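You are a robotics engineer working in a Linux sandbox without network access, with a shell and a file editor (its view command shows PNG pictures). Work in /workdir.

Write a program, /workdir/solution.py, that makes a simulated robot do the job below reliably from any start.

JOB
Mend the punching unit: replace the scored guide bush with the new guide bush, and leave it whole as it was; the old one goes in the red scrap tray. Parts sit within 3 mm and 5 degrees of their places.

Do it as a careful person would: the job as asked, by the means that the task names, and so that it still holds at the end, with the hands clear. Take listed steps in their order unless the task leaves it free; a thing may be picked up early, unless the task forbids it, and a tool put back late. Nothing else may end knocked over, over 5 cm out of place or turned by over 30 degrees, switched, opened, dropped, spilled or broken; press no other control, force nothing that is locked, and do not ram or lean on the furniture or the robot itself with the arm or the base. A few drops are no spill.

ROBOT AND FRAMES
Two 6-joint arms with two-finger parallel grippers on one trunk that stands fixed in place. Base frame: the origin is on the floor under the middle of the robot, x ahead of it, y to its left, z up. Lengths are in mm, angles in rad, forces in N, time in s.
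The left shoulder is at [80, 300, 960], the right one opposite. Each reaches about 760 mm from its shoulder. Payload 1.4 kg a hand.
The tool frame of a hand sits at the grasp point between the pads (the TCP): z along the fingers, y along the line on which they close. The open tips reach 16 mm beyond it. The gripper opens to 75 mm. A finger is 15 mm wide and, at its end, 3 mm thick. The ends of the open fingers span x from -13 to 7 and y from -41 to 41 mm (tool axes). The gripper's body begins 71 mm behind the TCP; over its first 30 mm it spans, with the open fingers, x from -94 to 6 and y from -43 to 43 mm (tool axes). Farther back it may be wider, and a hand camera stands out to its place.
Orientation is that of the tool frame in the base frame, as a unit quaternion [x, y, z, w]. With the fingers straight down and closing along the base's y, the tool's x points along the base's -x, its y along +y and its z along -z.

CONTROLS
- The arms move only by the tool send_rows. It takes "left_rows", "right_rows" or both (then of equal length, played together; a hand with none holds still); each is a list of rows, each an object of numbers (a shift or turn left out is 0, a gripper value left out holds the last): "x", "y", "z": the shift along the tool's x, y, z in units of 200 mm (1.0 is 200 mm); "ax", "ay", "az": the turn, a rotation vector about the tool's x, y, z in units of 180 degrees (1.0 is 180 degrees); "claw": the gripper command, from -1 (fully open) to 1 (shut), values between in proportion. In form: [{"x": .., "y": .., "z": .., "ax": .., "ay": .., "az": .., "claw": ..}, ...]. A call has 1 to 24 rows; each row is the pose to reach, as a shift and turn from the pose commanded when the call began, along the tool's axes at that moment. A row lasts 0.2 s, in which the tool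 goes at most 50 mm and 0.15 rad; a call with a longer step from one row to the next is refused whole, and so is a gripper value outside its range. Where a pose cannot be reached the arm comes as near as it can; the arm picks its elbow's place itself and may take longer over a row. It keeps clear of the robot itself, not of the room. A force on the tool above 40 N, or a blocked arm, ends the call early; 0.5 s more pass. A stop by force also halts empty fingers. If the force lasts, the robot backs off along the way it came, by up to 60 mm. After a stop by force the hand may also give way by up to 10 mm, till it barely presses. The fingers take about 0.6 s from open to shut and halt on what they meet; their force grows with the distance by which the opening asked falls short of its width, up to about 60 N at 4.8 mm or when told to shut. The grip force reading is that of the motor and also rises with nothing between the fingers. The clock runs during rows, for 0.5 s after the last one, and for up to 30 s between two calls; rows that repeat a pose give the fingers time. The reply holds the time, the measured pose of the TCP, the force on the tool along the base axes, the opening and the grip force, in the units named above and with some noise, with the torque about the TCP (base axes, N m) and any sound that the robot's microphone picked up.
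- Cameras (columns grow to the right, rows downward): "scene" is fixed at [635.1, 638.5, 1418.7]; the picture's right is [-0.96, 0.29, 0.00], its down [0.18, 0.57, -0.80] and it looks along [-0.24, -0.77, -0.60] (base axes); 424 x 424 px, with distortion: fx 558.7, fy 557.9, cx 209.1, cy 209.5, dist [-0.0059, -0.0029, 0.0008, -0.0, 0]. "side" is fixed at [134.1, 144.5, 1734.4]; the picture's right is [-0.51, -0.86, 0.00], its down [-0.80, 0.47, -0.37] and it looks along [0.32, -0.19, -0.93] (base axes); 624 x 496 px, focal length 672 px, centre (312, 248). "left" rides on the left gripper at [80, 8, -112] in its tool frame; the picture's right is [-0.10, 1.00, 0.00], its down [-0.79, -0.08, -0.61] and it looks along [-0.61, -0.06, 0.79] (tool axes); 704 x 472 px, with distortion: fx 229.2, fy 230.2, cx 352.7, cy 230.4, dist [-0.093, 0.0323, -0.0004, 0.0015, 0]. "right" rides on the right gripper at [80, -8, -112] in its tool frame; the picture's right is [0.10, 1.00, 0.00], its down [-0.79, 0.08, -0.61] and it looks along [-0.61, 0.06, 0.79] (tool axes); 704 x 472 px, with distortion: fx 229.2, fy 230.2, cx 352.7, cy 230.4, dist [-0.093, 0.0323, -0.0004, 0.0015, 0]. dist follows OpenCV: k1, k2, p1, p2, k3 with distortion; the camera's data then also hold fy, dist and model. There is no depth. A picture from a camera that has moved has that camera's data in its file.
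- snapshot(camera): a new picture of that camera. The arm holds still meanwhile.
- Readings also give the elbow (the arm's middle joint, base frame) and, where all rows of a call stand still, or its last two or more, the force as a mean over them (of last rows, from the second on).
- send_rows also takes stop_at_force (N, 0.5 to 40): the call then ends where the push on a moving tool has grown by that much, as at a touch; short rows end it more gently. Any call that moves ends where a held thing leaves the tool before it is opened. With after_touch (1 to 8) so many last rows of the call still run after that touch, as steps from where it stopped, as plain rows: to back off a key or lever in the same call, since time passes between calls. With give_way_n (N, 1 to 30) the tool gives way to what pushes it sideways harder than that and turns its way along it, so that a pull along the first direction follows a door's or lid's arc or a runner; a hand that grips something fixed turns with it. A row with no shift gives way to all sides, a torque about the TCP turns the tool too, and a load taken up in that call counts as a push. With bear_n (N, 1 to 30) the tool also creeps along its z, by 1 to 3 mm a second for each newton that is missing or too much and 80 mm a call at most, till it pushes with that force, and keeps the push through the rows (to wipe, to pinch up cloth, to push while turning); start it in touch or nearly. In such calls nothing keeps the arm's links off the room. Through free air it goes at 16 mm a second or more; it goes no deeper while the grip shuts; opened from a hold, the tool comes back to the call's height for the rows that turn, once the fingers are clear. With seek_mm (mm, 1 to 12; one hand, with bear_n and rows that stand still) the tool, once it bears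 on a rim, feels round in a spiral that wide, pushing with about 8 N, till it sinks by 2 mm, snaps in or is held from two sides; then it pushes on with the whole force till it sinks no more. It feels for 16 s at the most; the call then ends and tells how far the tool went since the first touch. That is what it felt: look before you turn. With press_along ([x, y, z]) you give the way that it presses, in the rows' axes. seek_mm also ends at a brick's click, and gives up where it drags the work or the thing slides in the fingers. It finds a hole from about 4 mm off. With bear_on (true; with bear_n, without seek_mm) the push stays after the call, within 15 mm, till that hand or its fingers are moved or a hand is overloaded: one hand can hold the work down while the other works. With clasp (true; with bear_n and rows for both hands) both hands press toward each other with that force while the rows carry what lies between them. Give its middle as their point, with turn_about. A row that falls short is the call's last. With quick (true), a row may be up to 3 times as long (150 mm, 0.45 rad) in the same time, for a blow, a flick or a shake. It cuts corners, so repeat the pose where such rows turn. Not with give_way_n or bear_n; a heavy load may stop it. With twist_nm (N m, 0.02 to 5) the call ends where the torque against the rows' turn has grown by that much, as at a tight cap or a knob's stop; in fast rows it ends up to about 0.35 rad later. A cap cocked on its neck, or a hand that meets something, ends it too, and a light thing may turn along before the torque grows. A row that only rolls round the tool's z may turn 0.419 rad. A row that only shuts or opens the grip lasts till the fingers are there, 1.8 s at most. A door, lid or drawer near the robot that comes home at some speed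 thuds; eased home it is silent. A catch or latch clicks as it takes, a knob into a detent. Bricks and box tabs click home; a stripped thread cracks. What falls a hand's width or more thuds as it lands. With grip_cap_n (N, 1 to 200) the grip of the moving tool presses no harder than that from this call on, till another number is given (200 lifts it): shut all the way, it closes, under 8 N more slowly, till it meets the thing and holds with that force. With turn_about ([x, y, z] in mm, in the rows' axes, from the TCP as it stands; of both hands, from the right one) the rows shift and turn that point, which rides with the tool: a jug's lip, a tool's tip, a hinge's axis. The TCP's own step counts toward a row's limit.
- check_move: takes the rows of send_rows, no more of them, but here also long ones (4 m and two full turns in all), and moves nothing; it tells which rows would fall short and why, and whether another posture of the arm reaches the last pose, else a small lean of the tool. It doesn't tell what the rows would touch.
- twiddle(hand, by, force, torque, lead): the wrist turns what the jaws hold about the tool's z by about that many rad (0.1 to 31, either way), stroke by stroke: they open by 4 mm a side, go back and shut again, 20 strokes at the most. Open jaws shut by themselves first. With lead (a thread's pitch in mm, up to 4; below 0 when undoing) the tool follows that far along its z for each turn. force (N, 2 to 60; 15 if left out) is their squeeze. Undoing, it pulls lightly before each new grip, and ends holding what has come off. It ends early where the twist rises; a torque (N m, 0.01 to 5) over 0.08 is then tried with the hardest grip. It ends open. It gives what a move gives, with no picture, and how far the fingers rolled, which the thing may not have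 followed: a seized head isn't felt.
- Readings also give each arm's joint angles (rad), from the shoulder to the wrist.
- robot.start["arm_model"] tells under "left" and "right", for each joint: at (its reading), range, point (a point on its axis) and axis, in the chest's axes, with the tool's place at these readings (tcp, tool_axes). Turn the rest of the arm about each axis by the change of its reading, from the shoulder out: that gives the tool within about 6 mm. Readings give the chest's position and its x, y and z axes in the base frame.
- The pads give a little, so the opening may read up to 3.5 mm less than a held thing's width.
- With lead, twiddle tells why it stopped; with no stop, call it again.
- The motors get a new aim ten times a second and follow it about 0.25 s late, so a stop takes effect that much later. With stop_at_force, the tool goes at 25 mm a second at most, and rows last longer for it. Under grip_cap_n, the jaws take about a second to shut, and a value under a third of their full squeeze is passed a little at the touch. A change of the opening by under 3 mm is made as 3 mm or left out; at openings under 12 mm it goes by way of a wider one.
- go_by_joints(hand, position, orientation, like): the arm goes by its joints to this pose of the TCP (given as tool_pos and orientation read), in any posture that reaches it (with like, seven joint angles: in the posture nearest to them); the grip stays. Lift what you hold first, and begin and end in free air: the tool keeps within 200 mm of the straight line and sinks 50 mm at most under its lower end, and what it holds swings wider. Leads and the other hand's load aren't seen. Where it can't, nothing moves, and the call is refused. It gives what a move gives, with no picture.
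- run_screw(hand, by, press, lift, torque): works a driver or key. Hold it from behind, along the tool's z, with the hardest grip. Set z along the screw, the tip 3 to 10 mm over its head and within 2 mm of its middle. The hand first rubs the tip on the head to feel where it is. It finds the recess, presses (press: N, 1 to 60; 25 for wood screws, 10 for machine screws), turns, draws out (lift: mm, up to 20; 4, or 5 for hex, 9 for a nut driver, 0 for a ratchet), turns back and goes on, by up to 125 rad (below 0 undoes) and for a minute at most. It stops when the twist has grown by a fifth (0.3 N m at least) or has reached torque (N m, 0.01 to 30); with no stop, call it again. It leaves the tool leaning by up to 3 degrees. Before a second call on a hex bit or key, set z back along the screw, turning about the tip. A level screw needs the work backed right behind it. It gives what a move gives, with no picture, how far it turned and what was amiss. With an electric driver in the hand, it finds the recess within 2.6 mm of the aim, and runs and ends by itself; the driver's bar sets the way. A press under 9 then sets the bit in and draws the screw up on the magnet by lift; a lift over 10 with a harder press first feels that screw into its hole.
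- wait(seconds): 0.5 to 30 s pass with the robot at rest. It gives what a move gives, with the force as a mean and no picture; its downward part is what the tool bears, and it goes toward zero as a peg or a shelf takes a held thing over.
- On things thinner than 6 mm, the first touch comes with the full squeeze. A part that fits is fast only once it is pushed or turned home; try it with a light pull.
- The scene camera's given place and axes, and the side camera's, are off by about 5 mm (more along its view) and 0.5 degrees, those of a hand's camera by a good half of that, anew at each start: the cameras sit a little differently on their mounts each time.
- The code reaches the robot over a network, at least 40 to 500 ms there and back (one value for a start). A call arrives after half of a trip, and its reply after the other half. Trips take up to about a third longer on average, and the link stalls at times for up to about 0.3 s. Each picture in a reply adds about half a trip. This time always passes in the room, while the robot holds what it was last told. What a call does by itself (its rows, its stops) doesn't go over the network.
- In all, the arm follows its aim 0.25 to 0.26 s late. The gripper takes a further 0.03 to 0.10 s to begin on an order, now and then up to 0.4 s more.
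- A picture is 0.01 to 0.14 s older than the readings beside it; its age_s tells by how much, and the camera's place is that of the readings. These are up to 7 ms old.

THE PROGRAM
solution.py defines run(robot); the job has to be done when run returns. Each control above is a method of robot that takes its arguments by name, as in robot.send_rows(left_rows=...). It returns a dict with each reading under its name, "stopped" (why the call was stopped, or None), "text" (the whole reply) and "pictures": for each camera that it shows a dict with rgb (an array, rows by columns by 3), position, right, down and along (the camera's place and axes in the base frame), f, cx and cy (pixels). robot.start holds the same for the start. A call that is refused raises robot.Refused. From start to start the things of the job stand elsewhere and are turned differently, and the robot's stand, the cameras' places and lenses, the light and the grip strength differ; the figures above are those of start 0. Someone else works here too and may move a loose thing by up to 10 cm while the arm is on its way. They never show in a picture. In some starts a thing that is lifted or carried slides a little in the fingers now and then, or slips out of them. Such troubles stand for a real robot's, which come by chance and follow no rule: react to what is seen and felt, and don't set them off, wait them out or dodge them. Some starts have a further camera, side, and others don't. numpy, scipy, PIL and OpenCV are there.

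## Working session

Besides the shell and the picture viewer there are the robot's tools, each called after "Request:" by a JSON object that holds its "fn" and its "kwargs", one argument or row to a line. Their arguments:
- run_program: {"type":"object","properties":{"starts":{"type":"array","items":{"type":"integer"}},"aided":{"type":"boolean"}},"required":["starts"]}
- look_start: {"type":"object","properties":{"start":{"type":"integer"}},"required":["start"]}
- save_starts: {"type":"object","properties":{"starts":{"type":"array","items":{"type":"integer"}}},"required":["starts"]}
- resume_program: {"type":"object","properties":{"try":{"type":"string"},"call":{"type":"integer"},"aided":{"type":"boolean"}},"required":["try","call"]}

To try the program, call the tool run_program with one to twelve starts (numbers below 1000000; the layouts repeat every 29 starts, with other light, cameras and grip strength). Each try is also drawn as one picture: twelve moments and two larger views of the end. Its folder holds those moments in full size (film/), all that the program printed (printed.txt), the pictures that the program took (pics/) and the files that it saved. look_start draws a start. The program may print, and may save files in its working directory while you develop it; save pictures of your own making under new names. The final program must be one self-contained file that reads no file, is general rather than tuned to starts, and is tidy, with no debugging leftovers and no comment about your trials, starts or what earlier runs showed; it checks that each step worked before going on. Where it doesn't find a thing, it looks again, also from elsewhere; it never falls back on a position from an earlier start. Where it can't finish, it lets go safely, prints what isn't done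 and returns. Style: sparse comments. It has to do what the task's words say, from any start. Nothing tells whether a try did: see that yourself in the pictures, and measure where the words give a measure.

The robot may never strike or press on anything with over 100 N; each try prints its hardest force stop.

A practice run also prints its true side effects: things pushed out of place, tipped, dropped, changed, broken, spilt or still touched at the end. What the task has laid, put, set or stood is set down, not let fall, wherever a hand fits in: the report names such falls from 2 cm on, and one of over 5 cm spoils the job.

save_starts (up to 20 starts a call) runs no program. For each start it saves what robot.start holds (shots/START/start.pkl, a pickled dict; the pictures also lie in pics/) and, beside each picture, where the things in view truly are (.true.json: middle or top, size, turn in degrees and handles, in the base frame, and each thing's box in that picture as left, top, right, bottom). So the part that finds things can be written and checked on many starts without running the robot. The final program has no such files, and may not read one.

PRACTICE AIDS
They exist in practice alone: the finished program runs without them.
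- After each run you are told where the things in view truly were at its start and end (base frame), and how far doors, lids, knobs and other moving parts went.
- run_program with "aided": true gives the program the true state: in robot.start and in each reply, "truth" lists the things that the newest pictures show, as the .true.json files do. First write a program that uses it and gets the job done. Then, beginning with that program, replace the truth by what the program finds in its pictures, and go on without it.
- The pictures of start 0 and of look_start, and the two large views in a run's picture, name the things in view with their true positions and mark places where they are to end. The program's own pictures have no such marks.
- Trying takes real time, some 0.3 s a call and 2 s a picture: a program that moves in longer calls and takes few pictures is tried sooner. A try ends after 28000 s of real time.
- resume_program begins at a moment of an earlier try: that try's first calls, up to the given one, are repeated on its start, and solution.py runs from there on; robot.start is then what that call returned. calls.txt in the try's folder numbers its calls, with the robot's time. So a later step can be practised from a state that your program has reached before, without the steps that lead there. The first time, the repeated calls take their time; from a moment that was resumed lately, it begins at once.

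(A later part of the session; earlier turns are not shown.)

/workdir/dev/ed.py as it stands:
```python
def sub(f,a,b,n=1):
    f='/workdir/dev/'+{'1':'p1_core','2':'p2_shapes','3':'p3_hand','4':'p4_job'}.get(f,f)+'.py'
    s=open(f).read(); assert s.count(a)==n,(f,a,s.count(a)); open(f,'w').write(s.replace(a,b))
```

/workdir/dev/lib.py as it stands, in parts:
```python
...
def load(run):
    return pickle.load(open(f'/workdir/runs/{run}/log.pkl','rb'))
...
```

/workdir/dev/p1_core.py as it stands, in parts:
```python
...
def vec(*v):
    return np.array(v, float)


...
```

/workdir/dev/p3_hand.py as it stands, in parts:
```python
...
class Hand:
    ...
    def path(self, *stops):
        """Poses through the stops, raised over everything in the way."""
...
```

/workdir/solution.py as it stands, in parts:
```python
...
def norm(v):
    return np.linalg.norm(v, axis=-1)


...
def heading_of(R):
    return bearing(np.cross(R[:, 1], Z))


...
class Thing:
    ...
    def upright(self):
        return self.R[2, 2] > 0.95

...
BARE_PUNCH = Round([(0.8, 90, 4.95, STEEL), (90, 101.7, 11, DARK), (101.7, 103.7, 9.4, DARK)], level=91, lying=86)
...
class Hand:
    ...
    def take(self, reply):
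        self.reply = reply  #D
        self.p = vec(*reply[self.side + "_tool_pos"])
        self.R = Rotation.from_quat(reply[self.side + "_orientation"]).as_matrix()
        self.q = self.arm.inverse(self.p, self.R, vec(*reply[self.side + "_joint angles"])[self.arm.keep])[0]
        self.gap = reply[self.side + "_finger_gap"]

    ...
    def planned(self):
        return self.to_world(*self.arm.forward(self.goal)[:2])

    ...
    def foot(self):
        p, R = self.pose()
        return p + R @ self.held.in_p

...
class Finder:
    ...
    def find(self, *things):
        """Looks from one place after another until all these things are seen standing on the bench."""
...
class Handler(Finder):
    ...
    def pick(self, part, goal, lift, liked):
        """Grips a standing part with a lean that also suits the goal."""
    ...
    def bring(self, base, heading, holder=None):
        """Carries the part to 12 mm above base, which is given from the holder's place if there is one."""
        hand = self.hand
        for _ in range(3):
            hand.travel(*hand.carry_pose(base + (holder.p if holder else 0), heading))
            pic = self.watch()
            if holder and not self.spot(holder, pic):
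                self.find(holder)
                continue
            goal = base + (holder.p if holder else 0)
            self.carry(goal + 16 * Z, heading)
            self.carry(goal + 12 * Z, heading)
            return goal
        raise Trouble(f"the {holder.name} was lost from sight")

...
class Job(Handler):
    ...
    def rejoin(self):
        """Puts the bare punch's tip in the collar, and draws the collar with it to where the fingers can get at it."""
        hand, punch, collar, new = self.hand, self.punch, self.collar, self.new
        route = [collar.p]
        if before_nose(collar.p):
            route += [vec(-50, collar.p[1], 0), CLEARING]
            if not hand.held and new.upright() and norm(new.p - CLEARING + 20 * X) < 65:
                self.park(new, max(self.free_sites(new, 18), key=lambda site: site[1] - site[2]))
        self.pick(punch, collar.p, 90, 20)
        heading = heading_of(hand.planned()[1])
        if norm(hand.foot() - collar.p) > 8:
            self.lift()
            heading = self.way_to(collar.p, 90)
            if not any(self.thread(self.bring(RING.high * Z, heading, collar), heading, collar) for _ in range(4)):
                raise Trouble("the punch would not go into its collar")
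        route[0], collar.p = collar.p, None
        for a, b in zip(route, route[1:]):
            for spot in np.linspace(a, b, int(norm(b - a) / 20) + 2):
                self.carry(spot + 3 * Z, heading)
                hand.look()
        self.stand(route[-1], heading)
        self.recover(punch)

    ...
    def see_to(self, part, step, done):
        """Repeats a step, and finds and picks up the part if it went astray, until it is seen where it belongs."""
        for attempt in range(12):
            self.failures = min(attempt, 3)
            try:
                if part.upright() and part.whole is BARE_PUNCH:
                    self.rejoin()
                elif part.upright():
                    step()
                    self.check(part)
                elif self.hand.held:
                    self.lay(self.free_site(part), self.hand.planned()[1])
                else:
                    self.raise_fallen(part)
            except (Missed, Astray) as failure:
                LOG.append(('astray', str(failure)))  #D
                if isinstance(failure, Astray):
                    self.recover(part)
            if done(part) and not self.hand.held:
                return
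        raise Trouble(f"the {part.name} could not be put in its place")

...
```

```bash
cd /workdir; cat dev/show.py; echo ------; cat dev/mkr.py; echo ------; cat dev/t_punch.txt; echo -----; cat dev/tape.py; echo ----; cat dev/build.py; echo ---; cat dev/ed.py; echo ---; cat dev/xd.py dev/xq.py
```

```text
exec(open('/workdir/dev/lib.py').read())
NAME={'punch':('spring collar',85),'spring':('stripper spring',17),'scored bush':('scored guide bush',27.5),'new bush':('guide bush',27.5)}
def f(v): return '('+' '.join(f'{x:.1f}' for x in np.ravel(v))+')'
def fmt(n): return ' '.join(f(x) if isinstance(x,np.ndarray) else str(x) for x in n)
run=sys.argv[1]; a,b=(int(sys.argv[2]),int(sys.argv[3])) if len(sys.argv)>3 else (0,9999); sends='s' in sys.argv[4:]
k=-1; T={}; call=0
for l in load(run):
    if l[0]=='send':
        call+=1
        if sends and a<=k<b: r=l[2]; s=l[1]; print(f"      c{call} n{l[7]} t{r['clock']:.0f} tcp{f(l[5][0])} lag{f(vec(*r[s+'_tool_pos'])-l[3])} F{f(r[s+'_ft_force'])} Mz{r[s+'_moment'][2]} g{r[s+'_finger_gap']} {r['stopped'] or ''}", l[6] and list(l[6]) or '')
        elif l[2]['stopped'] or 'out of reach' in l[2]['text']:
            if a<=k<b: print('   STOP',call,l[2]['stopped'],[x for x in l[2]['text'].split('\n') if 'reach' in x])
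    elif l[0]=='look':
        k+=1; call+=1; T=truth(l,T); d=l[4]
        if not a<=k<b: continue
        t=f"{k} c{call} {l[1]} {d['share']:.2f}/{d['count']} tcp{f(d['tcp'])} g{d['gap']:.1f}"
        if d['held']:
            R,p=d['things'][d['held']]; t+=f" part{f(p)} tilt{f(np.degrees(R[:2,2]))}"
            n,h=NAME[d['held']]
            if n in truth(l) and 'punching unit frame' in T: t+=f" err{f(p+R[:,2]*h-toW(T,n)[0])} T{T[n].get('tilt')}"
        print(t,'|'.join(fmt(n) for n in d['notes']))
    elif l[0] in('rub','wring'):
        if a<=k<b: print(f(l[2])+(f'F{l[3]:.0f}' if l[0]=='wring' else ''),end=' ')
    elif l[0] not in('mount',) and a<=k<b: print('  ',fmt(l[:2]),*[f(np.r_[x[0],np.degrees(x[1:])]) if l[0]=='plan' else f(x) if isinstance(x,np.ndarray) else x for x in l[2:]])
------
# usage: mkr.py tail RUN:call ...   -> dev/xr.py, built into solution.py
exec(open('/workdir/dev/lib.py').read())
import os
tab={}
for a in sys.argv[2:]:
    run,n=a.split(':'); calls=[l for l in load(run) if l[0] in('send','look')]
    if n=='d':
        k=0
        for l in load(run):
            k+=l[0] in('send','look')
            if l[0]=='drop' and l[1]=='punch': break
        n=k+(run[:3]<'037' and run[:3]=='035')+(run[:3]>='037')
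    n=int(n); l=calls[n-1]; assert l[0]=='send'
    tab[tuple(l[2]['right_tool_pos']+l[2]['left_tool_pos'])]=(run,n); print(run,n)
open('/workdir/dev/xr.py','w').write(f'''

TAB={tab}
def run(robot):
    robot = Tape(robot); here = vec(*robot.start['right_tool_pos'], *robot.start['left_tool_pos'])
    job = restore(robot, *TAB[min(TAB, key=lambda k: norm(vec(*k) - here))]); job.hand.held = job.hand.held if job.hand.gap > 5 else None
    try:
{open('/workdir/dev/'+sys.argv[1]).read()}
        print('OK')
    except Trouble as t:
        print('Trouble', t)
    finally:
        pickle.dump(LOG, open('log.pkl', 'wb')); robot.save()
''')
os.system('python3 /workdir/dev/build.py dev xr')
------
        job.hand.jaws(55); job.recover(job.punch)
        if not job.is_parked(job.punch): job.see_to(job.punch, job.park_punch, job.is_parked)
        if not job.punch.upright(): job.see_to(job.punch, job.refit_punch, is_home)
-----


SHAPES={k:v for k,v in globals().items() if isinstance(v,(Round,Box))}
def freeze(job):
    if job is None or job.hand is None: return None
    name={id(v):k for k,v in SHAPES.items()}
    def th(t): d=dict(t.__dict__); d['shape']=name.get(id(t.shape)) or t.shape.waist-5; d['whole']=name[id(t.whole)]; del d['home'],d['hue']; return d
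    def ha(h):
        d={k:v for k,v in h.__dict__.items() if k not in('robot','things','arm')}
        d['held']=h.held and job.things.index(h.held); d['mount']=dict(h.mount.__dict__); return d
    return pickle.dumps(([th(t) for t in job.things],[ha(h) for h in job.hands],job.hands.index(job.hand)))
def restore(robot,run,n):
    start,calls,states=pickle.load(open(f'/workdir/runs/{run}/tape.pkl','rb'))
    robot.start=start; job=Job(robot); robot.job=job
    things,hands,k=pickle.loads(states[n])
    for t,d in zip(job.things,things): d.pop('hue',0); w=d.pop('whole',None); t.whole=SHAPES[w] if w else t.whole; t.__dict__.update(d); t.shape=SHAPES[d['shape']] if isinstance(d['shape'],str) else punch_shape(d['shape'])
    for h,d in zip(job.hands,hands):
        h.mount.__dict__.update(d.pop('mount')); h.__dict__.update(d); h.held=None if d['held'] is None else job.things[d['held']]
    job.hand=job.hands[k]
    return job
DROPS,SEED={},0
class Tape:
    def __init__(self,robot):
        self.robot,self.calls,self.states,self.job=robot,[],[],None
        self.start,self.Refused=robot.start,robot.Refused
    def __getattr__(self,name):
        def call(**kw):
            self.states.append(freeze(self.job))
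            if name=='send_rows': self.spoil(kw,sys._getframe(1))
            r=getattr(self.robot,name)(**kw)
            self.calls.append(name); return r
        return call
    def spoil(self,kw,f):
        part=self.job and self.job.hand and self.job.hand.held
        if not part or DROPS.get(part.name,0)<=0: return
        if not hasattr(Tape,'rng'): Tape.rng=np.random.default_rng(int(self.start['pictures']['scene']['rgb'].astype(int).sum())+SEED)
        names=[]; g=f
        while g: names.append(g.f_code.co_name); g=g.f_back
        rows=next(iter(kw.values()))
        if 'travel' not in names or 'lay' in names or Tape.rng.random()>(.15 if 'rise' in names else len(rows)/13): return
        k=int(Tape.rng.integers(0,min(11 if part.name=='punch' else 16,len(rows)))); DROPS[part.name]-=1
        rows[k]['claw']=float(1-(part.width+9)/37.5); del rows[k+3:]
        self.job.hand.aim=self.job.hand.goal=f.f_locals['fine'][f.f_locals['i']+len(rows)-1]
        rows+=[dict(rows[-1],claw=c) for c in (rows[k]['claw'],1.,1.,1.,1.)]
    def save(self):
        self.states.append(freeze(self.job)); pickle.dump((self.start,self.calls,self.states),open('tape.pkl','wb'))
----
import sys,re
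parts=['p1_core','p2_shapes','p3_hand','p4_job']
if sys.argv[1]!='final': parts=parts+['tape']+sys.argv[2:]
s=''.join(open(f'/workdir/dev/{p}.py').read() for p in parts)
if sys.argv[1]=='final':
    s=''.join(l for l in s.splitlines(True) if not l.rstrip().endswith('#D'))
    s=re.sub(r'\n{4,}','\n\n\n',s)
open('/workdir/solution.py','w').write(s); compile(s,'solution.py','exec'); print(len(s.splitlines()),'lines')
---
def sub(f,a,b,n=1):
    f='/workdir/dev/'+{'1':'p1_core','2':'p2_shapes','3':'p3_hand','4':'p4_job'}.get(f,f)+'.py'
    s=open(f).read(); assert s.count(a)==n,(f,a,s.count(a)); open(f,'w').write(s.replace(a,b))
---
DROPS.update({'spring':1,'scored bush':1,'new bush':1})


DROPS.update({'punch': 1})
def run(robot):
    robot = Tape(robot); job = Job(robot)
    try:
        job.find_unit(); job.find(job.new, job.block, job.tray)
        job.see_to(job.punch, job.park_punch, job.is_parked)
        if not job.punch.upright(): job.see_to(job.punch, job.refit_punch, is_home)
        print('OK')
    except Trouble as t:
        print('Trouble', t)
    finally:
        pickle.dump(LOG, open('log.pkl', 'wb')); robot.save()
```

```bash
cd /workdir; cat dev/lib.py; echo -----; cat dev/sum.py; echo ----; cat dev/off.py; python3 dev/sum.py runs/039* | head -40
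```

```text
import sys,pickle,time,glob
exec(''.join(open(f'/workdir/dev/{p}.py').read() for p in ('p1_core','p2_shapes','p3_hand')))
np.set_printoptions(precision=1,suppress=True,linewidth=200)
def load(run):
    return pickle.load(open(f'/workdir/runs/{run}/log.pkl','rb'))
def looks(run): return [l for l in load(run) if l[0]=='look']
def picture(l):
    d=l[4]; pic=Picture(l[2]['pictures'][d['side']]); pic.R,pic.t,pic.tcp,pic.axes,pic.eye=d['R'],d['t'],d['tcp'],d['axes'],d['eye']; pic.gap=d['gap']; return pic
def truth(l,known=None):
    T=dict(known or {}); T.update({t['name']:t for t in l[2].get('truth',[])}); return T
def toW(T,name):
    fr=T['punching unit frame']; yaw=rad(fr['yaw']+90); O=vec(*fr['centre'])-turn(yaw)@vec(0,55.5,41)
    return turn(-yaw)@(vec(*T[name]['centre'])-O),rad(T[name]['yaw']-fr['yaw'])
def crop(pic,C,w,S=400,label='',marks=()):
    c=pic.project(C); k=S/w*((C-pic.t)@pic.R[:,2])/230
    M=np.array([[-k,0,S/2+k*c[0]],[0,-k,S/2+k*c[1]]])
    a=cv2.warpAffine(pic.img,M,(S,S),flags=cv2.INTER_CUBIC); a=(255*(a.clip(0,255)/max(1,np.percentile(a,99.7))).clip(0,1)**0.8).astype(np.uint8).copy()
    for P in marks:
        for u in pic.project(P)@M[:,:2].T+M[:,2]: cv2.circle(a,(int(u[0]),int(u[1])),1,(0,255,255),-1)
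    cv2.putText(a,label,(4,16),0,.5,(0,255,255),1); return a
def sheet(ims,n=4):
    while len(ims)%n: ims.append(ims[0]*0)
    cv2.imwrite('/tmp/v.png',np.vstack([np.hstack(ims[i:i+n]) for i in range(0,len(ims),n)])[...,::-1])
-----
exec(open('/workdir/dev/lib.py').read())
NAME={'collar':('spring collar',5),'punch':('headed punch',52),'spring':('stripper spring',17),'scored bush':('scored guide bush',27.5),'new bush':('guide bush',27.5)}
def f(v): return '('+' '.join(f'{x:.0f}' for x in np.ravel(v))+')'
for run in sys.argv[1:]:
    run=run.rstrip('/').split('/')[-1]; print('==',run,open(f'/workdir/runs/{run}/printed.txt').read()[-300:].replace('\n',' | ')); T={}; k=-1; call=0; notes=[]
    for l in load(run):
        if l[0]=='look':
            k+=1; call+=1; T=truth(l,T); notes=[n for n in l[4]['notes'] if n[0]=='any']
            if not l[4]['share']>.62 and l[1]!='lookout': print(f'  {k} unplaced {l[1]} {l[4]["share"]:.2f}')
            if notes: 
                b=sorted(notes,key=lambda n:-n[2]-n[3]); o=[n for n in b if norm(n[4]-b[0][4])>12]
                print(f'  {k} any',*b[0][1:4],'other',*(o[0][1:4] if o else ''))
        elif l[0]=='send':
            call+=1
            if l[2]['stopped']: print('  STOP',l[2]['stopped'][:70])
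        elif l[0]=='drop': print(f' {k} c{call} drop',l[1],f(l[2]))
        elif l[0]=='astray' and 'slipped' not in l[1]: print(f' {k} c{call}',l[1])
        elif l[0]=='turn': print('  turn',l[2],'at',round(l[3]),'sw/pitch',l[5],l[6],'->',f(l[7]),l[8],l[9])
        elif l[0]=='found':
            n,h=NAME[l[1]]; c=l[2]+h*l[3]
            print('  found',l[1],f(c),f't{np.degrees(np.arccos(np.clip(l[3][2],-1,1))):.0f}',*(['err',f(c-toW(T,n)[0]),'T',T[n].get('tilt')] if n in T else []))
----
import sys
src=''.join(open(f'/workdir/dev/{p}.py').read() for p in ('p1_core','p2_shapes','p3_hand','p4_job','tape'))
exec(src)
exec(open('/workdir/dev/lib.py').read().split('\n',2)[2])
class Fake:
    pass
def job_at(run,n):
    return restore(Fake(),run,n)
== 039_start7 Trouble the punch would not go into its collar | 
  1 unplaced views 0.43
  3 any 7 0.64 0.84 other 64 0.62 0.44
  found punch (1 -51 51) t7 err (0 3 -1) T 8
```

```bash
cd /workdir; python3 dev/show.py 039_start7 0 22 s | cut -c1-230 | head -120
```

```text
0 c7 views 0.99/181 tcp(-23.4 -36.3 245.2) g55.0 
      c8 n6 t101 tcp(-24.8 -36.1 286.2) lag(-8.0 -3.4 -4.8) F(0.8 0.4 -0.9) Mz0.02 g55.0  
      c9 n24 t107 tcp(-4.6 -97.3 285.1) lag(-11.4 -2.8 8.2) F(-6.0 0.1 -3.2) Mz-0.05 g55.0  
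      c10 n3 t108 tcp(-4.4 -100.5 284.2) lag(-11.9 -3.1 -0.3) F(4.6 2.4 1.7) Mz-0.04 g55.0  
1 c11 views 0.43/119 tcp(-4.9 -100.2 284.2) g55.0 
      c12 n8 t113 tcp(-77.4 -133.1 193.3) lag(-13.9 -0.7 3.9) F(3.4 0.9 0.4) Mz0.04 g55.0  
2 c13 views 0.83/185 tcp(-78.9 -130.2 192.7) g55.0 
      c14 n11 t117 tcp(-100.9 -42.3 190.0) lag(-12.4 -4.2 7.0) F(-2.7 -1.3 -1.0) Mz0.04 g55.0  
3 c15 views 0.99/256 tcp(-99.1 -41.8 191.6) g55.0 any 0 0.36 0.2 (-0.2 2.7 138.1) 0|any 0 0.33 0.24 (-1.1 1.9 139.9) 0|any 7 0.64 0.84 (1.1 -50.9 51.1) 0|any 2 0.42 0.46 (-5.5 -55.5 63.3) 0|any 86 0.39 0.42 (29.9 -89.4 92.1) 0|any
   found punch (0.9 -44.2 -0.3) (0.0 -0.1 1.0) 95.85
   plan new bush (0.8 27.2 22.0)
      c16 n9 t151 tcp(-89.3 -11.8 94.4) lag(-12.4 -7.8 10.5) F(0.8 -0.2 1.8) Mz-0.04 g58.0  
4 c17 grasp 0.97/132 tcp(-90.0 -15.7 92.8) g58.0 seek 0.83 0.85 156 (-80.1 -6.0 0.0)
      c18 n6 t153 tcp(-89.9 -10.3 71.0) lag(-11.7 -5.5 12.1) F(0.7 0.0 1.4) Mz0.05 g58.0  
5 c19 close_in 0.99/86 tcp(-90.7 -9.5 71.5) g58.0 seek 0.77 0.83 153 (-80.2 -5.5 0.0)
      c20 n2 t155 tcp(-89.2 -9.7 65.3) lag(-12.8 -5.4 11.3) F(1.5 0.7 1.5) Mz-0.03 g58.0  
      c21 n1 t156 tcp(-88.6 -9.2 63.1) lag(-13.8 -5.4 10.9) F(0.8 0.6 1.3) Mz0.04 g58.0  
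      c22 n1 t158 tcp(-88.6 -9.5 60.8) lag(-15.2 -6.1 9.7) F(-1.4 -0.6 1.6) Mz-0.01 g58.0  
      c23 n1 t159 tcp(-85.7 -7.9 60.2) lag(-13.2 -4.8 10.5) F(-0.3 -1.0 1.6) Mz-0.04 g58.0  
      c24 n1 t160 tcp(-85.7 -8.0 59.6) lag(-13.5 -4.8 11.2) F(0.2 -0.3 1.2) Mz0.0 g58.0  
      c25 n1 t161 tcp(-85.1 -7.8 57.7) lag(-13.1 -4.5 10.8) F(0.7 0.6 1.2) Mz0.03 g58.0  
6 c26 close_in 0.88/60 tcp(-85.5 -7.2 57.5) g58.0 seek 0.78 0.91 162 (-80.1 -5.6 0.0)
   miss new bush 0 (1.8 -1.0 -0.1)
      c27 n3 t163 tcp(-85.2 -7.8 57.2) lag(-13.0 -4.9 10.5) F(0.1 -0.1 4.1) Mz-0.03 g35.2  
7 c28 grasp 0.90/54 tcp(-85.4 -8.1 57.3) g35.2 
      c29 n5 t166 tcp(-89.6 -10.7 71.8) lag(-22.5 -10.2 -8.8) F(2.0 -0.2 -4.9) Mz0.03 g35.2  
8 c30 lift 0.96/68 tcp(-90.4 -10.9 70.2) g35.2 part(-86.0 -8.4 12.8) tilt(0.9 0.3) err(0.4 1.2 -0.7) T1 held 0.88 129 (0.5 -0.4 0.0) (-0.6 -0.7 0.0)
      c31 n15 t170 tcp(-88.5 115.0 69.2) lag(-15.0 -11.2 0.6) F(-2.4 -1.4 -1.4) Mz-0.04 g35.2  
9 c32 bring 0.95/173 tcp(-89.2 112.6 68.5) g35.2 part(-84.9 115.9 11.1) tilt(0.8 0.3) err(0.4 0.5 -0.4) T1 held 0.83 120 (0.1 0.2 0.1) (-0.4 -0.9 0.0)
      c33 n1 t172 tcp(-88.9 114.0 67.6) lag(-16.1 -12.4 0.9) F(-2.8 -2.3 -1.7) Mz0.01 g35.2  
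      c34 n2 t173 tcp(-91.4 112.4 62.4) lag(-14.1 -9.0 4.9) F(-1.2 -1.4 -1.0) Mz0.0 g35.2  
      c35 n3 t175 tcp(-93.4 110.1 56.9) lag(-14.4 -8.7 9.0) F(-0.3 -0.7 1.9) Mz-0.01 g35.2  
      c36 n3 t176 tcp(-93.3 109.2 55.9) lag(-10.1 -1.9 20.6) F(-2.5 -1.0 8.0) Mz-0.09 g35.2  
      c37 n3 t178 tcp(-93.3 109.2 55.9) lag(-10.0 -1.9 21.6) F(-1.5 -0.9 7.2) Mz-0.05 g35.2  
10 c38 release 0.91/143 tcp(-93.9 110.5 57.4) g35.2 part(-90.4 113.1 0.0) tilt(1.7 1.2) err(1.4 0.2 -0.5) T2 
      c39 n2 t180 tcp(-92.6 109.9 58.8) lag(-12.5 -5.7 5.2) F(0.8 0.6 0.0) Mz-0.02 g35.2  
      c40 n3 t181 tcp(-92.5 110.0 58.5) lag(-12.4 -5.6 4.9) F(1.1 1.5 -0.9) Mz-0.03 g58.0  
   plan punch (16.0 31.5 34.0)
      c41 n6 t184 tcp(-91.2 109.2 100.5) lag(-15.5 -6.9 -7.0) F(-1.2 -1.0 -1.9) Mz0.0 g58.0  
      c42 n12 t188 tcp(-3.3 -65.0 162.9) lag(-12.5 -4.0 10.5) F(1.2 1.5 2.6) Mz-0.03 g44.0  
11 c43 grasp 0.97/285 tcp(-3.5 -60.8 161.7) g44.0 seek 0.64 0.87 157 (1.9 -45.2 -0.3)
      c44 n9 t191 tcp(-6.7 -63.2 122.9) lag(-13.5 -2.2 12.7) F(-2.1 -1.1 1.0) Mz0.01 g44.0  
12 c45 close_in 0.98/297 tcp(-7.0 -62.7 123.1) g44.0 seek 0.56 0.8 144 (2.7 -44.9 -0.3)
      c46 n2 t193 tcp(-6.7 -62.2 117.3) lag(-12.8 -4.1 12.2) F(0.6 0.1 1.7) Mz0.02 g44.0  
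      c47 n1 t194 tcp(-6.9 -60.9 114.5) lag(-12.7 -3.7 12.3) F(0.2 -0.6 2.3) Mz0.07 g44.0  
      c48 n1 t195 tcp(-6.7 -60.7 112.5) lag(-12.2 -3.7 12.4) F(-0.6 -0.4 0.7) Mz-0.01 g44.0  
      c49 n1 t196 tcp(-7.0 -60.9 109.8) lag(-12.1 -4.0 12.0) F(-0.6 0.3 2.0) Mz-0.02 g44.0  
      c50 n1 t198 tcp(-8.7 -61.3 107.1) lag(-13.0 -4.6 11.4) F(0.0 -1.0 1.2) Mz0.0 g44.0  
13 c51 close_in 0.98/308 tcp(-9.0 -63.2 107.4) g44.0 seek 0.62 0.78 142 (3.3 -44.7 -0.3)
   miss punch 0 (6.1 0.7 -0.3)
      c52 n4 t200 tcp(-5.8 -59.5 122.4) lag(-16.6 -6.7 -5.5) F(0.9 -0.5 -1.8) Mz0.04 g44.0  
14 c53 close_in 0.98/298 tcp(-6.3 -59.3 121.8) g44.0 seek 0.64 0.87 155 (3.3 -44.9 -0.3)
      c54 n1 t202 tcp(-6.1 -59.9 118.4) lag(-12.2 -5.0 8.8) F(1.6 0.9 1.7) Mz0.01 g44.0  
      c55 n1 t203 tcp(-7.4 -59.3 112.4) lag(-12.9 -4.1 10.0) F(3.7 -0.4 0.9) Mz0.05 g44.0  
      c56 n1 t204 tcp(-6.6 -60.8 111.8) lag(-13.0 -5.3 10.7) F(-0.6 -1.0 0.4) Mz-0.04 g44.0  
      c57 n1 t205 tcp(-6.5 -60.3 110.2) lag(-12.5 -5.0 11.3) F(-0.5 -1.2 1.6) Mz-0.01 g44.0  
      c58 n1 t206 tcp(-6.4 -59.8 108.5) lag(-12.4 -4.6 11.0) F(-0.9 -0.2 1.4) Mz0.02 g44.0  
      c59 n1 t207 tcp(-6.4 -60.2 107.1) lag(-11.9 -4.7 11.6) F(0.5 0.8 1.8) Mz0.04 g44.0  
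15 c60 close_in 0.98/298 tcp(-7.0 -59.3 108.6) g44.0 seek 0.63 0.76 137 (3.5 -44.8 -0.3)
   miss punch 1 (2.3 -1.7 -1.4)
      c61 n4 t210 tcp(-2.2 -60.0 123.3) lag(-15.7 -4.9 -5.1) F(2.5 1.5 -2.3) Mz-0.01 g44.0  
16 c62 close_in 0.97/291 tcp(-3.5 -58.5 121.9) g44.0 seek 0.6 0.78 140 (3.1 -44.9 -0.3)
      c63 n1 t212 tcp(-5.4 -59.8 116.8) lag(-12.9 -3.4 7.1) F(0.9 0.6 1.4) Mz-0.01 g44.0  
      c64 n1 t213 tcp(-5.6 -60.5 113.5) lag(-11.9 -3.5 12.4) F(0.7 0.3 1.1) Mz0.03 g44.0  
      c65 n1 t214 tcp(-5.6 -60.9 111.3) lag(-12.9 -4.1 11.3) F(-1.1 -0.6 1.0) Mz-0.02 g44.0  
      c66 n1 t215 tcp(-5.4 -61.0 110.3) lag(-12.8 -4.5 12.1) F(-1.4 -1.3 1.6) Mz-0.02 g44.0  
      c67 n1 t216 tcp(-5.3 -61.0 109.1) lag(-12.5 -4.7 12.5) F(-0.2 0.6 2.7) Mz-0.03 g44.0  
      c68 n1 t217 tcp(-5.9 -60.3 106.5) lag(-12.6 -4.2 11.7) F(0.4 0.2 1.4) Mz0.0 g44.0  
17 c69 close_in 0.99/300 tcp(-6.1 -60.9 108.0) g44.0 seek 0.65 0.79 143 (3.3 -44.8 -0.3)
   miss punch 2 (2.2 0.2 -0.8)
      c70 n4 t219 tcp(-1.7 -58.8 123.5) lag(-15.2 -7.3 -4.4) F(-2.6 -0.6 -1.4) Mz0.04 g44.0  
18 c71 close_in 0.97/299 tcp(-2.1 -60.0 122.9) g44.0 seek 0.63 0.85 152 (3.3 -44.9 -0.3)
      c72 n2 t221 tcp(-3.9 -60.0 117.6) lag(-11.7 -7.2 9.7) F(1.4 0.3 0.9) Mz0.04 g44.0  
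      c73 n1 t222 tcp(-4.3 -59.5 114.3) lag(-12.1 -7.0 12.3) F(-0.1 -0.6 0.5) Mz0.02 g44.0  
      c74 n1 t224 tcp(-4.2 -59.8 112.0) lag(-11.9 -7.2 12.0) F(2.1 -0.4 0.9) Mz0.03 g44.0  
      c75 n1 t225 tcp(-4.1 -59.4 110.0) lag(-11.8 -6.8 12.0) F(-0.9 0.0 2.1) Mz0.0 g44.0  
      c76 n1 t226 tcp(-5.5 -59.8 107.4) lag(-12.9 -7.2 11.0) F(-1.7 -0.8 2.4) Mz0.0 g44.0  
19 c77 close_in 0.99/302 tcp(-5.5 -59.8 108.9) g44.0 seek 0.64 0.84 152 (3.4 -44.7 -0.3)
   miss punch 3 (1.3 -0.4 -1.7)
      c78 n3 t228 tcp(-4.7 -59.7 108.3) lag(-12.7 -6.7 10.5) F(-1.9 -1.0 2.1) Mz-0.03 g20.6  
20 c79 grasp 0.99/292 tcp(-5.1 -59.4 108.3) g20.6 
      c80 n8 t231 tcp(-0.2 -55.0 133.2) lag(-16.2 -6.6 3.3) F(-2.4 -2.1 -1.7) Mz0.04 g20.6  
21 c81 lift 0.97/311 tcp(-0.8 -54.5 133.9) g20.6 part(2.9 -51.5 24.0) tilt(0.4 -0.1) err(0.6 -1.1 104.0) T0 held 0.84 143 (-0.9 4.0 0.0) (2.0 0.7 -0.0)|slid 0.8 133 (2.4 5.9 1.6) (3.6 -2.0 0.0)
      c82 n10 t235 tcp(-0.2 -53.7 210.9) lag(-14.3 -6.7 -10.0) F(-1.1 0.1 -4.0) Mz-0.06 g20.6  
      c83 n8 t237 tcp(2.7 -52.1 210.9) lag(-14.5 -4.0 3.7) F(-3.4 -0.6 -2.5) Mz-0.07 g20.6  
```

```bash
cd /workdir; python3 dev/show.py 039_start7 22 30 s | cut -c1-260 | head -70
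```

```text
22 c84 bring 0.77/240 tcp(2.4 -49.6 210.3) g20.6 part(0.3 -42.5 100.4) tilt(0.8 0.3) err(-1.4 8.4 180.4) T0 held 0.94 161 (0.2 -0.2 0.0) (1.3 1.6 -0.0)|seek 0.92 0.85 63 (2.4 -49.2 -0.0)
      c85 n19 t244 tcp(-0.1 -58.5 134.7) lag(-15.6 -4.6 9.4) F(-0.1 1.1 0.9) Mz-0.04 g20.6  
      c86 n2 t245 tcp(0.3 -58.6 130.9) lag(-16.0 -5.9 9.2) F(0.2 0.3 0.2) Mz-0.04 g20.6  
      c87 n2 t246 tcp(1.3 -58.1 127.0) lag(-15.0 -6.6 9.2) F(0.4 -0.5 0.6) Mz0.0 g20.6  
      c88 n1 t247 tcp(0.1 -57.9 124.0) lag(-16.0 -6.8 8.2) F(-0.6 0.0 0.4) Mz0.01 g20.6  
23 c89 thread 0.81/207 tcp(-1.6 -57.4 124.7) g20.6 part(-1.3 -51.0 14.8) tilt(-0.3 0.6) err(-4.7 0.3 94.8) T0 held 0.93 150 (0.1 -0.4 0.0) (1.1 1.5 -0.0)|seek 0.29 0.96 27 (2.5 -49.3 -0.0)
      c90 n1 t250 tcp(-0.9 -57.2 120.6) lag(-21.2 -9.2 2.1) F(0.4 1.2 0.4) Mz-0.03 g20.6  
      c91 n1 t251 tcp(1.0 -55.8 120.5) lag(-14.8 -7.2 8.1) F(0.2 0.3 -0.4) Mz-0.04 g20.6  
      c92 n1 t252 tcp(0.1 -56.1 118.3) lag(-14.7 -7.1 8.7) F(3.3 -0.2 0.2) Mz-0.08 g20.6  
      c93 n1 t253 tcp(-0.5 -55.6 117.3) lag(-15.2 -6.5 9.7) F(0.7 1.1 2.2) Mz-0.03 g20.6  
      c94 n2 t255 tcp(-0.3 -55.4 116.9) lag(-14.9 -6.2 14.4) F(0.3 -0.2 4.5) Mz-0.06 g20.6  
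      c95 n5 t256 tcp(2.2 -55.1 131.6) lag(-17.1 -7.0 -8.5) F(1.2 0.7 -3.2) Mz-0.05 g20.6  
      c96 n2 t258 tcp(-0.2 -54.1 126.3) lag(-15.8 -6.9 0.6) F(1.8 1.0 -0.5) Mz0.04 g20.6  
      c97 n1 t259 tcp(-0.8 -53.9 124.6) lag(-15.7 -5.9 4.4) F(0.1 0.0 0.3) Mz0.03 g20.6  
24 c98 thread 0.84/218 tcp(-1.2 -55.1 124.5) g20.6 part(-1.2 -47.8 14.7) tilt(-0.1 -0.1) err(-4.3 2.5 94.7) T0 held 0.9 151 (0.1 -0.8 0.0) (0.7 1.4 0.0)|seek 0.31 0.93 26 (2.5 -49.3 -0.0)
      c99 n1 t261 tcp(-1.5 -54.8 121.9) lag(-15.6 -6.9 6.6) F(-1.1 -0.8 -0.8) Mz0.02 g20.6  
      c100 n1 t262 tcp(-1.8 -54.5 119.6) lag(-15.5 -5.8 8.7) F(-2.8 -1.5 1.0) Mz0.02 g20.6  
      c101 n1 t263 tcp(-1.2 -55.2 118.8) lag(-15.5 -5.7 9.7) F(-0.5 -0.6 0.5) Mz0.0 g20.6  
      c102 n1 t264 tcp(-0.5 -55.3 116.8) lag(-14.8 -5.8 9.7) F(1.1 -0.7 0.7) Mz0.0 g20.6  
      c103 n2 t266 tcp(-0.4 -55.0 116.4) lag(-14.5 -5.5 14.4) F(0.8 0.0 5.5) Mz-0.01 g20.6  
      c104 n5 t268 tcp(1.6 -54.9 131.2) lag(-17.3 -6.4 -8.3) F(4.2 0.2 -2.9) Mz0.05 g20.6  
      c105 n2 t269 tcp(-1.0 -57.1 123.1) lag(-18.1 -4.1 0.9) F(1.7 0.5 0.2) Mz0.0 g20.6  
      c106 n1 t270 tcp(-0.5 -59.0 121.9) lag(-16.3 -5.7 5.4) F(-0.6 0.5 -0.6) Mz-0.05 g20.6  
25 c107 thread 0.81/207 tcp(-1.6 -57.6 122.3) g20.6 part(-2.0 -51.1 12.6) tilt(0.2 -0.2) err(-4.7 -0.8 92.6) T0 held 0.93 149 (0.2 -0.0 0.0) (0.7 1.2 0.0)|seek 0.31 0.96 25 (2.5 -49.3 -0.0)
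      c108 n1 t273 tcp(-0.9 -57.8 121.1) lag(-15.2 -5.2 8.3) F(-1.5 -0.2 1.1) Mz-0.01 g20.6  
      c109 n1 t274 tcp(-1.3 -57.8 120.1) lag(-15.5 -5.6 9.3) F(-1.0 0.1 0.6) Mz-0.01 g20.6  
      c110 n1 t275 tcp(-0.8 -57.8 117.3) lag(-15.8 -6.1 8.2) F(4.3 0.2 3.2) Mz0.02 g20.6  
      c111 n1 t276 tcp(-0.9 -57.6 116.9) lag(-15.9 -5.9 9.8) F(2.2 0.5 4.9) Mz-0.04 g20.6  
      c112 n2 t277 tcp(-0.7 -54.9 116.8) lag(-15.5 -3.0 14.7) F(4.1 -0.4 7.3) Mz0.02 g20.6  
      c113 n5 t279 tcp(0.8 -56.4 129.0) lag(-18.8 -5.6 -10.6) F(-0.3 0.6 -2.8) Mz-0.01 g20.6  
      c114 n2 t280 tcp(2.2 -55.0 127.2) lag(-14.8 -7.6 5.7) F(-2.4 -0.5 0.1) Mz0.02 g20.6  
      c115 n1 t282 tcp(-0.0 -54.7 123.2) lag(-14.1 -6.6 8.5) F(-1.8 -0.9 -0.6) Mz0.03 g20.6  
26 c116 thread 0.84/218 tcp(0.2 -56.3 123.2) g20.6 part(0.4 -49.5 13.5) tilt(0.1 -0.3) err(-2.5 0.6 93.5) T0 held 0.95 153 (0.2 -1.0 0.0) (-0.0 1.2 0.0)|seek 0.29 0.96 25 (2.6 -49.2 -0.0)
      c117 n1 t284 tcp(-0.6 -55.8 121.8) lag(-14.3 -7.4 9.5) F(2.5 0.6 1.1) Mz0.0 g20.6  
      c118 n1 t285 tcp(-1.2 -55.3 120.3) lag(-15.4 -7.6 9.8) F(0.3 -0.4 0.4) Mz0.01 g20.6  
      c119 n1 t286 tcp(-0.1 -55.0 118.0) lag(-15.2 -7.7 9.2) F(-1.1 -0.3 0.2) Mz0.03 g20.6  
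      c120 n1 t287 tcp(0.4 -54.6 116.9) lag(-14.6 -7.3 10.2) F(0.2 -0.9 0.9) Mz0.01 g20.6  
      c121 n2 t289 tcp(0.6 -54.5 116.5) lag(-14.3 -7.2 14.8) F(1.0 -0.9 6.4) Mz-0.01 g20.6  
      c122 n5 t290 tcp(2.3 -53.8 129.8) lag(-17.3 -7.5 -9.5) F(0.4 0.0 -3.2) Mz0.02 g20.6  
      c123 n4 t292 tcp(2.4 -54.1 153.9) lag(-16.3 -7.1 -10.8) F(-0.6 -0.3 -2.7) Mz-0.01 g20.6  
      c124 n2 t294 tcp(0.4 -55.7 156.2) lag(-15.6 -6.0 -7.0) F(0.0 0.2 -2.4) Mz0.0 g20.6  
27 c125 bring 0.77/208 tcp(-0.8 -55.0 155.1) g20.6 part(-1.1 -50.3 45.4) tilt(0.4 0.2) err(-3.5 0.6 125.4) T0 held 0.93 158 (-0.4 -1.3 0.1) (-0.6 1.4 -0.0)|seek 0.6 0.94 50 (2.7 -49.1 -0.0)
      c126 n6 t297 tcp(-1.3 -53.7 133.7) lag(-15.0 -7.6 9.4) F(2.5 0.7 1.4) Mz0.01 g20.6  
      c127 n2 t298 tcp(-0.5 -53.1 129.5) lag(-14.8 -7.1 9.0) F(3.4 -0.7 0.7) Mz0.05 g20.6  
      c128 n2 t300 tcp(-0.1 -53.2 125.8) lag(-14.8 -7.0 9.2) F(0.2 -1.1 0.5) Mz0.02 g20.6  
      c129 n1 t301 tcp(0.3 -52.9 122.8) lag(-14.6 -6.7 8.1) F(-0.1 -1.4 1.2) Mz0.03 g20.6  
28 c130 thread 0.81/209 tcp(-0.4 -53.6 124.0) g20.6 part(-0.4 -49.9 14.3) tilt(0.0 0.1) err(-3.3 0.8 94.3) T0 held 0.93 153 (0.4 0.6 0.1) (-0.3 1.1 -0.0)|seek 0.32 0.97 29 (2.6 -49.2 -0.0)
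      c131 n1 t303 tcp(-0.3 -54.2 121.5) lag(-14.3 -7.3 9.0) F(0.8 -0.2 0.6) Mz0.01 g20.6  
      c132 n1 t304 tcp(-1.0 -53.9 119.2) lag(-14.9 -7.2 8.7) F(0.4 -0.7 0.3) Mz-0.06 g20.6  
      c133 n1 t305 tcp(-1.0 -54.1 117.8) lag(-15.0 -7.4 9.3) F(0.0 -0.5 0.2) Mz-0.01 g20.6  
      c134 n1 t306 tcp(-0.3 -53.7 116.7) lag(-14.2 -7.0 10.2) F(-1.1 -0.8 2.9) Mz0.03 g20.6  
      c135 n2 t308 tcp(-0.2 -53.9 116.5) lag(-14.0 -7.1 15.0) F(-0.3 -0.9 5.4) Mz-0.04 g20.6  
      c136 n5 t309 tcp(0.5 -53.6 128.9) lag(-18.0 -8.0 -10.1) F(-1.6 0.2 -2.9) Mz-0.04 g20.6  
      c137 n2 t311 tcp(-1.1 -53.7 125.1) lag(-16.0 -7.6 0.5) F(4.9 0.4 -0.4) Mz0.06 g20.6  
      c138 n1 t312 tcp(-1.5 -53.6 123.7) lag(-15.5 -7.4 4.6) F(-1.0 -1.2 -1.5) Mz0.03 g20.6  
29 c139 thread 0.81/207 tcp(-2.2 -53.8 124.0) g20.6 part(-1.9 -50.0 14.4) tilt(0.1 0.4) err(-4.8 1.1 94.4) T0 held 0.91 150 (0.1 0.0 0.0) (-0.2 1.1 -0.0)|seek 0.33 0.94 29 (2.5 -49.4 -0.0)
      c140 n1 t314 tcp(-1.0 -53.4 122.1) lag(-14.7 -7.6 7.9) F(-4.7 -0.4 0.0) Mz0.04 g20.6  
      c141 n1 t315 tcp(-0.5 -52.7 120.1) lag(-13.8 -6.9 9.6) F(0.7 0.3 1.1) Mz0.0 g20.6  
      c142 n1 t316 tcp(-1.8 -53.6 117.0) lag(-14.9 -7.5 8.6) F(0.3 -0.3 1.8) Mz-0.03 g20.6  
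      c143 n1 t318 tcp(-2.0 -53.1 116.6) lag(-15.0 -7.0 10.2) F(0.0 -0.6 2.4) Mz0.0 g20.6  
      c144 n2 t319 tcp(-1.8 -53.4 116.4) lag(-14.7 -7.3 15.1) F(1.8 -0.6 5.5) Mz0.01 g20.6  
      c145 n5 t321 tcp(-0.4 -53.0 127.9) lag(-18.0 -8.0 -11.0) F(-0.3 -0.3 -3.9) Mz-0.01 g20.6  
      c146 n2 t322 tcp(-0.1 -55.2 124.8) lag(-15.4 -5.9 3.4) F(2.8 0.5 0.5) Mz0.01 g20.6  
      c147 n1 t323 tcp(-2.1 -55.7 120.4) lag(-16.3 -6.4 4.6) F(-2.6 0.0 -0.1) Mz-0.03 g20.6  
```

```bash
cd /workdir; cat > /tmp/t.py <<'E'
exec(open('/workdir/dev/lib.py').read())
import os
for run in sys.argv[1:]:
    run=os.path.basename(run.rstrip('/'))
    try: L=[l for l in load(run) if l[0]=='send' and len(l)>8]
    except Exception as e: continue
    if not L: continue
    T=np.array([l[8] for l in L])*1000
    print(run,len(L),'median',np.median(T,0).round(),'sat%',(100*(np.abs(T)>34.5).mean(0)).round())
E
python3 /tmp/t.py runs/03[4-9]* runs/040*
```

```text
034_start10 229 median [ 0. -5. -8.  0. -1.  0.] sat% [0. 0. 0. 0. 0. 0.]
034_start11 258 median [ 0. -5. -6. -3.  1.  0.] sat% [0. 0. 0. 0. 0. 0.]
034_start14 26 median [-2. -1. -7.  3. -2. -1.] sat% [0. 0. 0. 0. 0. 0.]
034_start15 304 median [ -1. -10.   0.  -8.  -1.   0.] sat% [0. 0. 0. 0. 0. 0.]
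034_start19 230 median [ 1. -7. -4. -1.  2.  0.] sat% [0. 0. 0. 0. 0. 0.]
034_start21 241 median [  1.  -5. -12.  -1.  -1.   0.] sat% [0. 0. 0. 0. 0. 0.]
034_start23 323 median [  1. -12. -13.  -3.  -1.   0.] sat% [0. 0. 0. 0. 0. 0.]
034_start26 259 median [-0. -6. -3. -7. -2.  0.] sat% [0. 0. 0. 0. 0. 0.]
035_start1 35 median [-1. -1. -5.  1. -2.  0.] sat% [0. 0. 0. 0. 0. 0.]
035_start12 25 median [ 0. -6. -0.  0. -1.  0.] sat% [0. 0. 0. 0. 0. 0.]
035_start13 27 median [ 2. -3. -4.  0. -3.  0.] sat% [0. 0. 0. 0. 0. 0.]
035_start2 29 median [ 1.  0. -4.  1.  0.  0.] sat% [0. 0. 0. 0. 0. 0.]
035_start20 28 median [ 1. -3. -5.  1.  0.  0.] sat% [0. 0. 0. 0. 0. 0.]
035_start5 27 median [ 1. -5. -4.  0. -3.  0.] sat% [0. 0. 0. 0. 0. 0.]
035_start6 26 median [ 1. -3. -4. -2.  0.  0.] sat% [0. 0. 0. 0. 0. 0.]
035_start7 29 median [ 1. -0. -2. -0. -2.  0.] sat% [0. 0. 0. 0. 0. 0.]
036_start30 259 median [-0. -6. -3. -5. -0.  0.] sat% [0. 0. 0. 0. 0. 0.]
036_start31 305 median [ 0. -2. -6. -1.  2.  0.] sat% [ 0.  4.  0. 11.  2.  0.]
036_start34 244 median [-1. -3. -4.  2.  0.  0.] sat% [0. 0. 0. 0. 0. 0.]
036_start35 409 median [-0. -5. -7. -6.  3.  0.] sat% [0. 0. 0. 0. 0. 0.]
036_start36 204 median [-0. -4. -3.  1. -1.  0.] sat% [0. 0. 0. 0. 0. 0.]
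036_start37 304 median [ 1. -6. -2. -2.  2.  0.] sat% [0. 0. 0. 0. 0. 0.]
036_start41 30 median [-1.  0. -0. -1. -4.  0.] sat% [0. 0. 0. 0. 0. 0.]
036_start42 354 median [-0. -5. -4. -3. -1.  0.] sat% [0. 0. 0. 0. 0. 0.]
037_start1 62 median [ 1. -4. -4. -3. -0.  0.] sat% [0. 0. 0. 0. 0. 0.]
037_start12 77 median [ 0. -5. -1. -1.  0.  0.] sat% [0. 0. 0. 0. 0. 0.]
037_start6 32 median [ 1. -7.  0. -1. -3.  0.] sat% [0. 0. 0. 0. 0. 0.]
037_start7 43 median [ 0. -2. -2.  1. -1.  0.] sat% [0. 0. 0. 0. 0. 0.]
038_start13 114 median [  1.  -6. -11.  -2.  -4.   2.] sat% [ 0.  0. 21. 23. 14. 21.]
039_start7 203 median [  3.  35. -35. -31. -10.  -7.] sat% [ 0. 76. 75. 31.  0.  0.]
040_start6 260 median [  1.  18.   2. -26. -13.   0.] sat% [ 0. 29.  1. 44. 30.  0.]
```

```bash
cd /workdir; cat > /tmp/t.py <<'E'
exec(open('/workdir/dev/lib.py').read())
import os
for run in sys.argv[1:]:
    run=os.path.basename(run.rstrip('/'))
    try: L=[l for l in load(run) if l[0]=='send']
    except Exception as e: continue
    for i,l in enumerate(L):
        if l[2]['stopped'] and i>3 and len(L)>i+6:
            s=l[1]; lag=lambda a,b: np.median([vec(*m[2][s+'_tool_pos'])-m[3] for m in L[max(a,0):b] if m[1]==s and not m[2]['stopped']],0)
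            print(run,i,l[2]['stopped'][:34],'before',lag(i-15,i),'after',lag(i+1,i+16), 'short',vec(*l[2][s+'_tool_pos'])-l[3])
E
python3 /tmp/t.py runs/02[2-9]* runs/03[0-7]* | cut -c1-150 | head -70
```

```text
027_start0 84 stopped in row 5 (right hand): the before [-19.7  -7.3 -32.8] after [ 1.3 -1.3  2.4] short [-5.  -0.1 -9.5]
029_start18 93 stopped in row 10 (left hand): the before [0.6 0.4 3.9] after [0.6 1.8 5.3] short [ 14.2 -20.    2.3]
031_start68 110 stopped in row 15 (right hand): th before [2.7 4.4 7.5] after [-1.1  0.8 -2.8] short [-21.6 -56.  -40.7]
031_start68 120 stopped in row 16 (right hand): th before [-0.8  1.1  0.5] after [ -7.2   3.7 -15.4] short [-12.2  30.9  13.1]
031_start68 122 stopped in row 5 (right hand): the before [-1.   0.8 -0.4] after [ -7.2   3.7 -15.7] short [-7.  51.8 54.9]
031_start68 124 stopped in row 9 (right hand): the before [-1.1  0.8 -2.8] after [ -7.2   3.7 -15.7] short [27.8 69.3 50.9]
031_start68 126 stopped in row 7 (right hand): the before [-1.1  0.8 -2.8] after [ -5.3   3.8 -15.1] short [49.1 70.6 53.7]
031_start68 128 stopped in row 7 (right hand): the before [-1.2  1.4  0.5] after [-2.4  3.9 -4.5] short [56.8 82.6 61.7]
031_start68 130 stopped in row 7 (right hand): the before [-2.7  1.5 -8.6] after [21.9 40.5 15.3] short [67.3 84.7 78.3]
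031_start68 132 stopped in row 7 (right hand): the before [ -3.1   1.5 -12.8] after [22.  52.5 31.3] short [74.1 91.5 95.3]
031_start68 134 stopped in row 6 (right hand): the before [ -7.2   3.4 -15.4] after [22.  52.4 31.8] short [ 82.5  95.4 111.6]
031_start68 136 stopped in row 6 (right hand): the before [ -7.2   3.7 -15.4] after [22.  52.7 31.6] short [ 79.9  81.4 106.1]
031_start68 138 stopped in row 4 (right hand): the before [ -7.2   3.7 -15.7] after [21.9 53.  31.4] short [ 76.2  79.3 119.1]
031_start68 186 stopped in row 7 (right hand): the before [-23.9  69.7  -8.4] after [19.7 55.  28.2] short [-23.1  34.  -52.8]
031_start68 187 stopped in row 6 (right hand): the before [-23.9  69.6  -8.2] after [16.3 56.6 20.4] short [-48.8  97.2   2.4]
031_start68 188 stopped in row 6 (right hand): the before [-23.9  69.5  -8.1] after [12.8 58.2 12.6] short [-13.4  19.1 -38.8]
031_start68 189 stopped in row 4 (right hand): the before [-23.9  69.6  -7.6] after [11.1 58.8  9.8] short [-49.3  94.1  24.8]
031_start68 193 stopped in row 2 (right hand): the before [-23.9  69.7  -8.4] after [ 6.3 60.5  4.9] short [28.1 66.9 52.8]
034_start14 15 stopped in row 6 (right hand): the before [-0.6  0.2  2.7] after [-0.1  0.1 -1.7] short [-8.2 47.2 99.8]
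034_start15 81 stopped in row 6 (right hand): the before [-20.8  -8.1 -35.4] after [1.1 0.4 3.9] short [ -7.4  -3.2 -16.8]
036_start30 235 stopped in row 7 (right hand): the before [ 3.2 -0.4  6.7] after [-1.1 -0.4 -1.2] short [ -1.4  -2.7 -12.4]
036_start31 218 stopped in row 1 (right hand): the before [-0.5 -0.7  6.6] after [ 5.2 -1.3  4.6] short [ 1.4  1.5 27.9]
036_start31 249 stopped in row 1 (right hand): the before [ 4.6  0.2 16.7] after [0.6 1.9 0.6] short [ 9.2  1.2 31.3]
036_start41 20 stopped in row 4 (right hand): the before [0.6 0.9 6.7] after [ 0.  -0.1  2.3] short [ -0.4   0.1 -15.8]
```

```bash
cd /workdir
cat > /tmp/e.py <<'E'
exec(open('/workdir/dev/ed.py').read())
sub('4','''        self.pick(punch, collar.p, 90, 20)
        heading = heading_of(hand.planned()[1])
        if norm(hand.foot() - collar.p) > 8:
''','''        apart = norm(punch.p - collar.p) > 8
        self.pick(punch, collar.p, 90, 20)
        heading = heading_of(hand.planned()[1])
        if apart:
''')
sub('4','''        route[0], collar.p = collar.p, None
''','''        route[0], collar.p = hand.foot() * (1, 1, 0), None
''')
sub('4','''                self.find(holder)
                continue''','''                (self.recover if holder is self.collar else self.find)(holder)
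                continue''')
sub('4','''            try:
                if part.upright() and part.whole is BARE_PUNCH:
                    self.rejoin()
                elif part.upright():
''','''            upright = part.R[2, 2] > 0.8 if self.hand.held else part.upright()
            try:
                if upright and part.whole is BARE_PUNCH:
                    self.rejoin()
                elif upright:
''')
s=open('/workdir/dev/mkr.py').read()
s=s.replace("    try:\n{open","    h = job.hand; h.aim = h.goal = h.q; h.take(robot.robot.go_by_joints(hand=h.side, position=h.p.tolist(), orientation=Rotation.from_matrix(h.R).as_quat().tolist())); h.lead = h.lead * 0\n    try:\n{open")
open('/workdir/dev/mkr.py','w').write(s)
E
python3 /tmp/e.py; python3 dev/mkr.py t_punch.txt 035_start7:27 035_start12:25 035_start13:25 035_start6:24 035_start20:26 037_start12:25 037_start7:26 037_start6:25 034_start14:24; tail -18 solution.py | cut -c1-200
```

```text
1812 lines
035_start7 27
035_start12 25
035_start13 25
035_start6 24
035_start20 26
037_start12 25
037_start7 26
037_start6 25
034_start14 24
        self.states.append(freeze(self.job)); pickle.dump((self.start,self.calls,self.states),open('tape.pkl','wb'))


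TAB={(491.4, -178.8, 969.4, 288.1, 300.8, 1048.9): ('035_start7', 27), (496.5, -202.3, 903.1, 288.1, 300.5, 1049.6): ('035_start12', 25), (487.0, -179.6, 954.1, 288.4, 300.7, 1050.1): ('035_start13', 
def run(robot):
    robot = Tape(robot); here = vec(*robot.start['right_tool_pos'], *robot.start['left_tool_pos'])
    job = restore(robot, *TAB[min(TAB, key=lambda k: norm(vec(*k) - here))]); job.hand.held = job.hand.held if job.hand.gap > 5 else None
    h = job.hand; h.aim = h.goal = h.q; h.take(robot.robot.go_by_joints(hand=h.side, position=h.p.tolist(), orientation=Rotation.from_matrix(h.R).as_quat().tolist())); h.lead = h.lead * 0
    try:
        job.hand.jaws(55); job.recover(job.punch)
        if not job.is_parked(job.punch): job.see_to(job.punch, job.park_punch, job.is_parked)
        if not job.punch.upright(): job.see_to(job.punch, job.refit_punch, is_home)

        print('OK')
    except Trouble as t:
        print('Trouble', t)
    finally:
        pickle.dump(LOG, open('log.pkl', 'wb')); robot.save()
```

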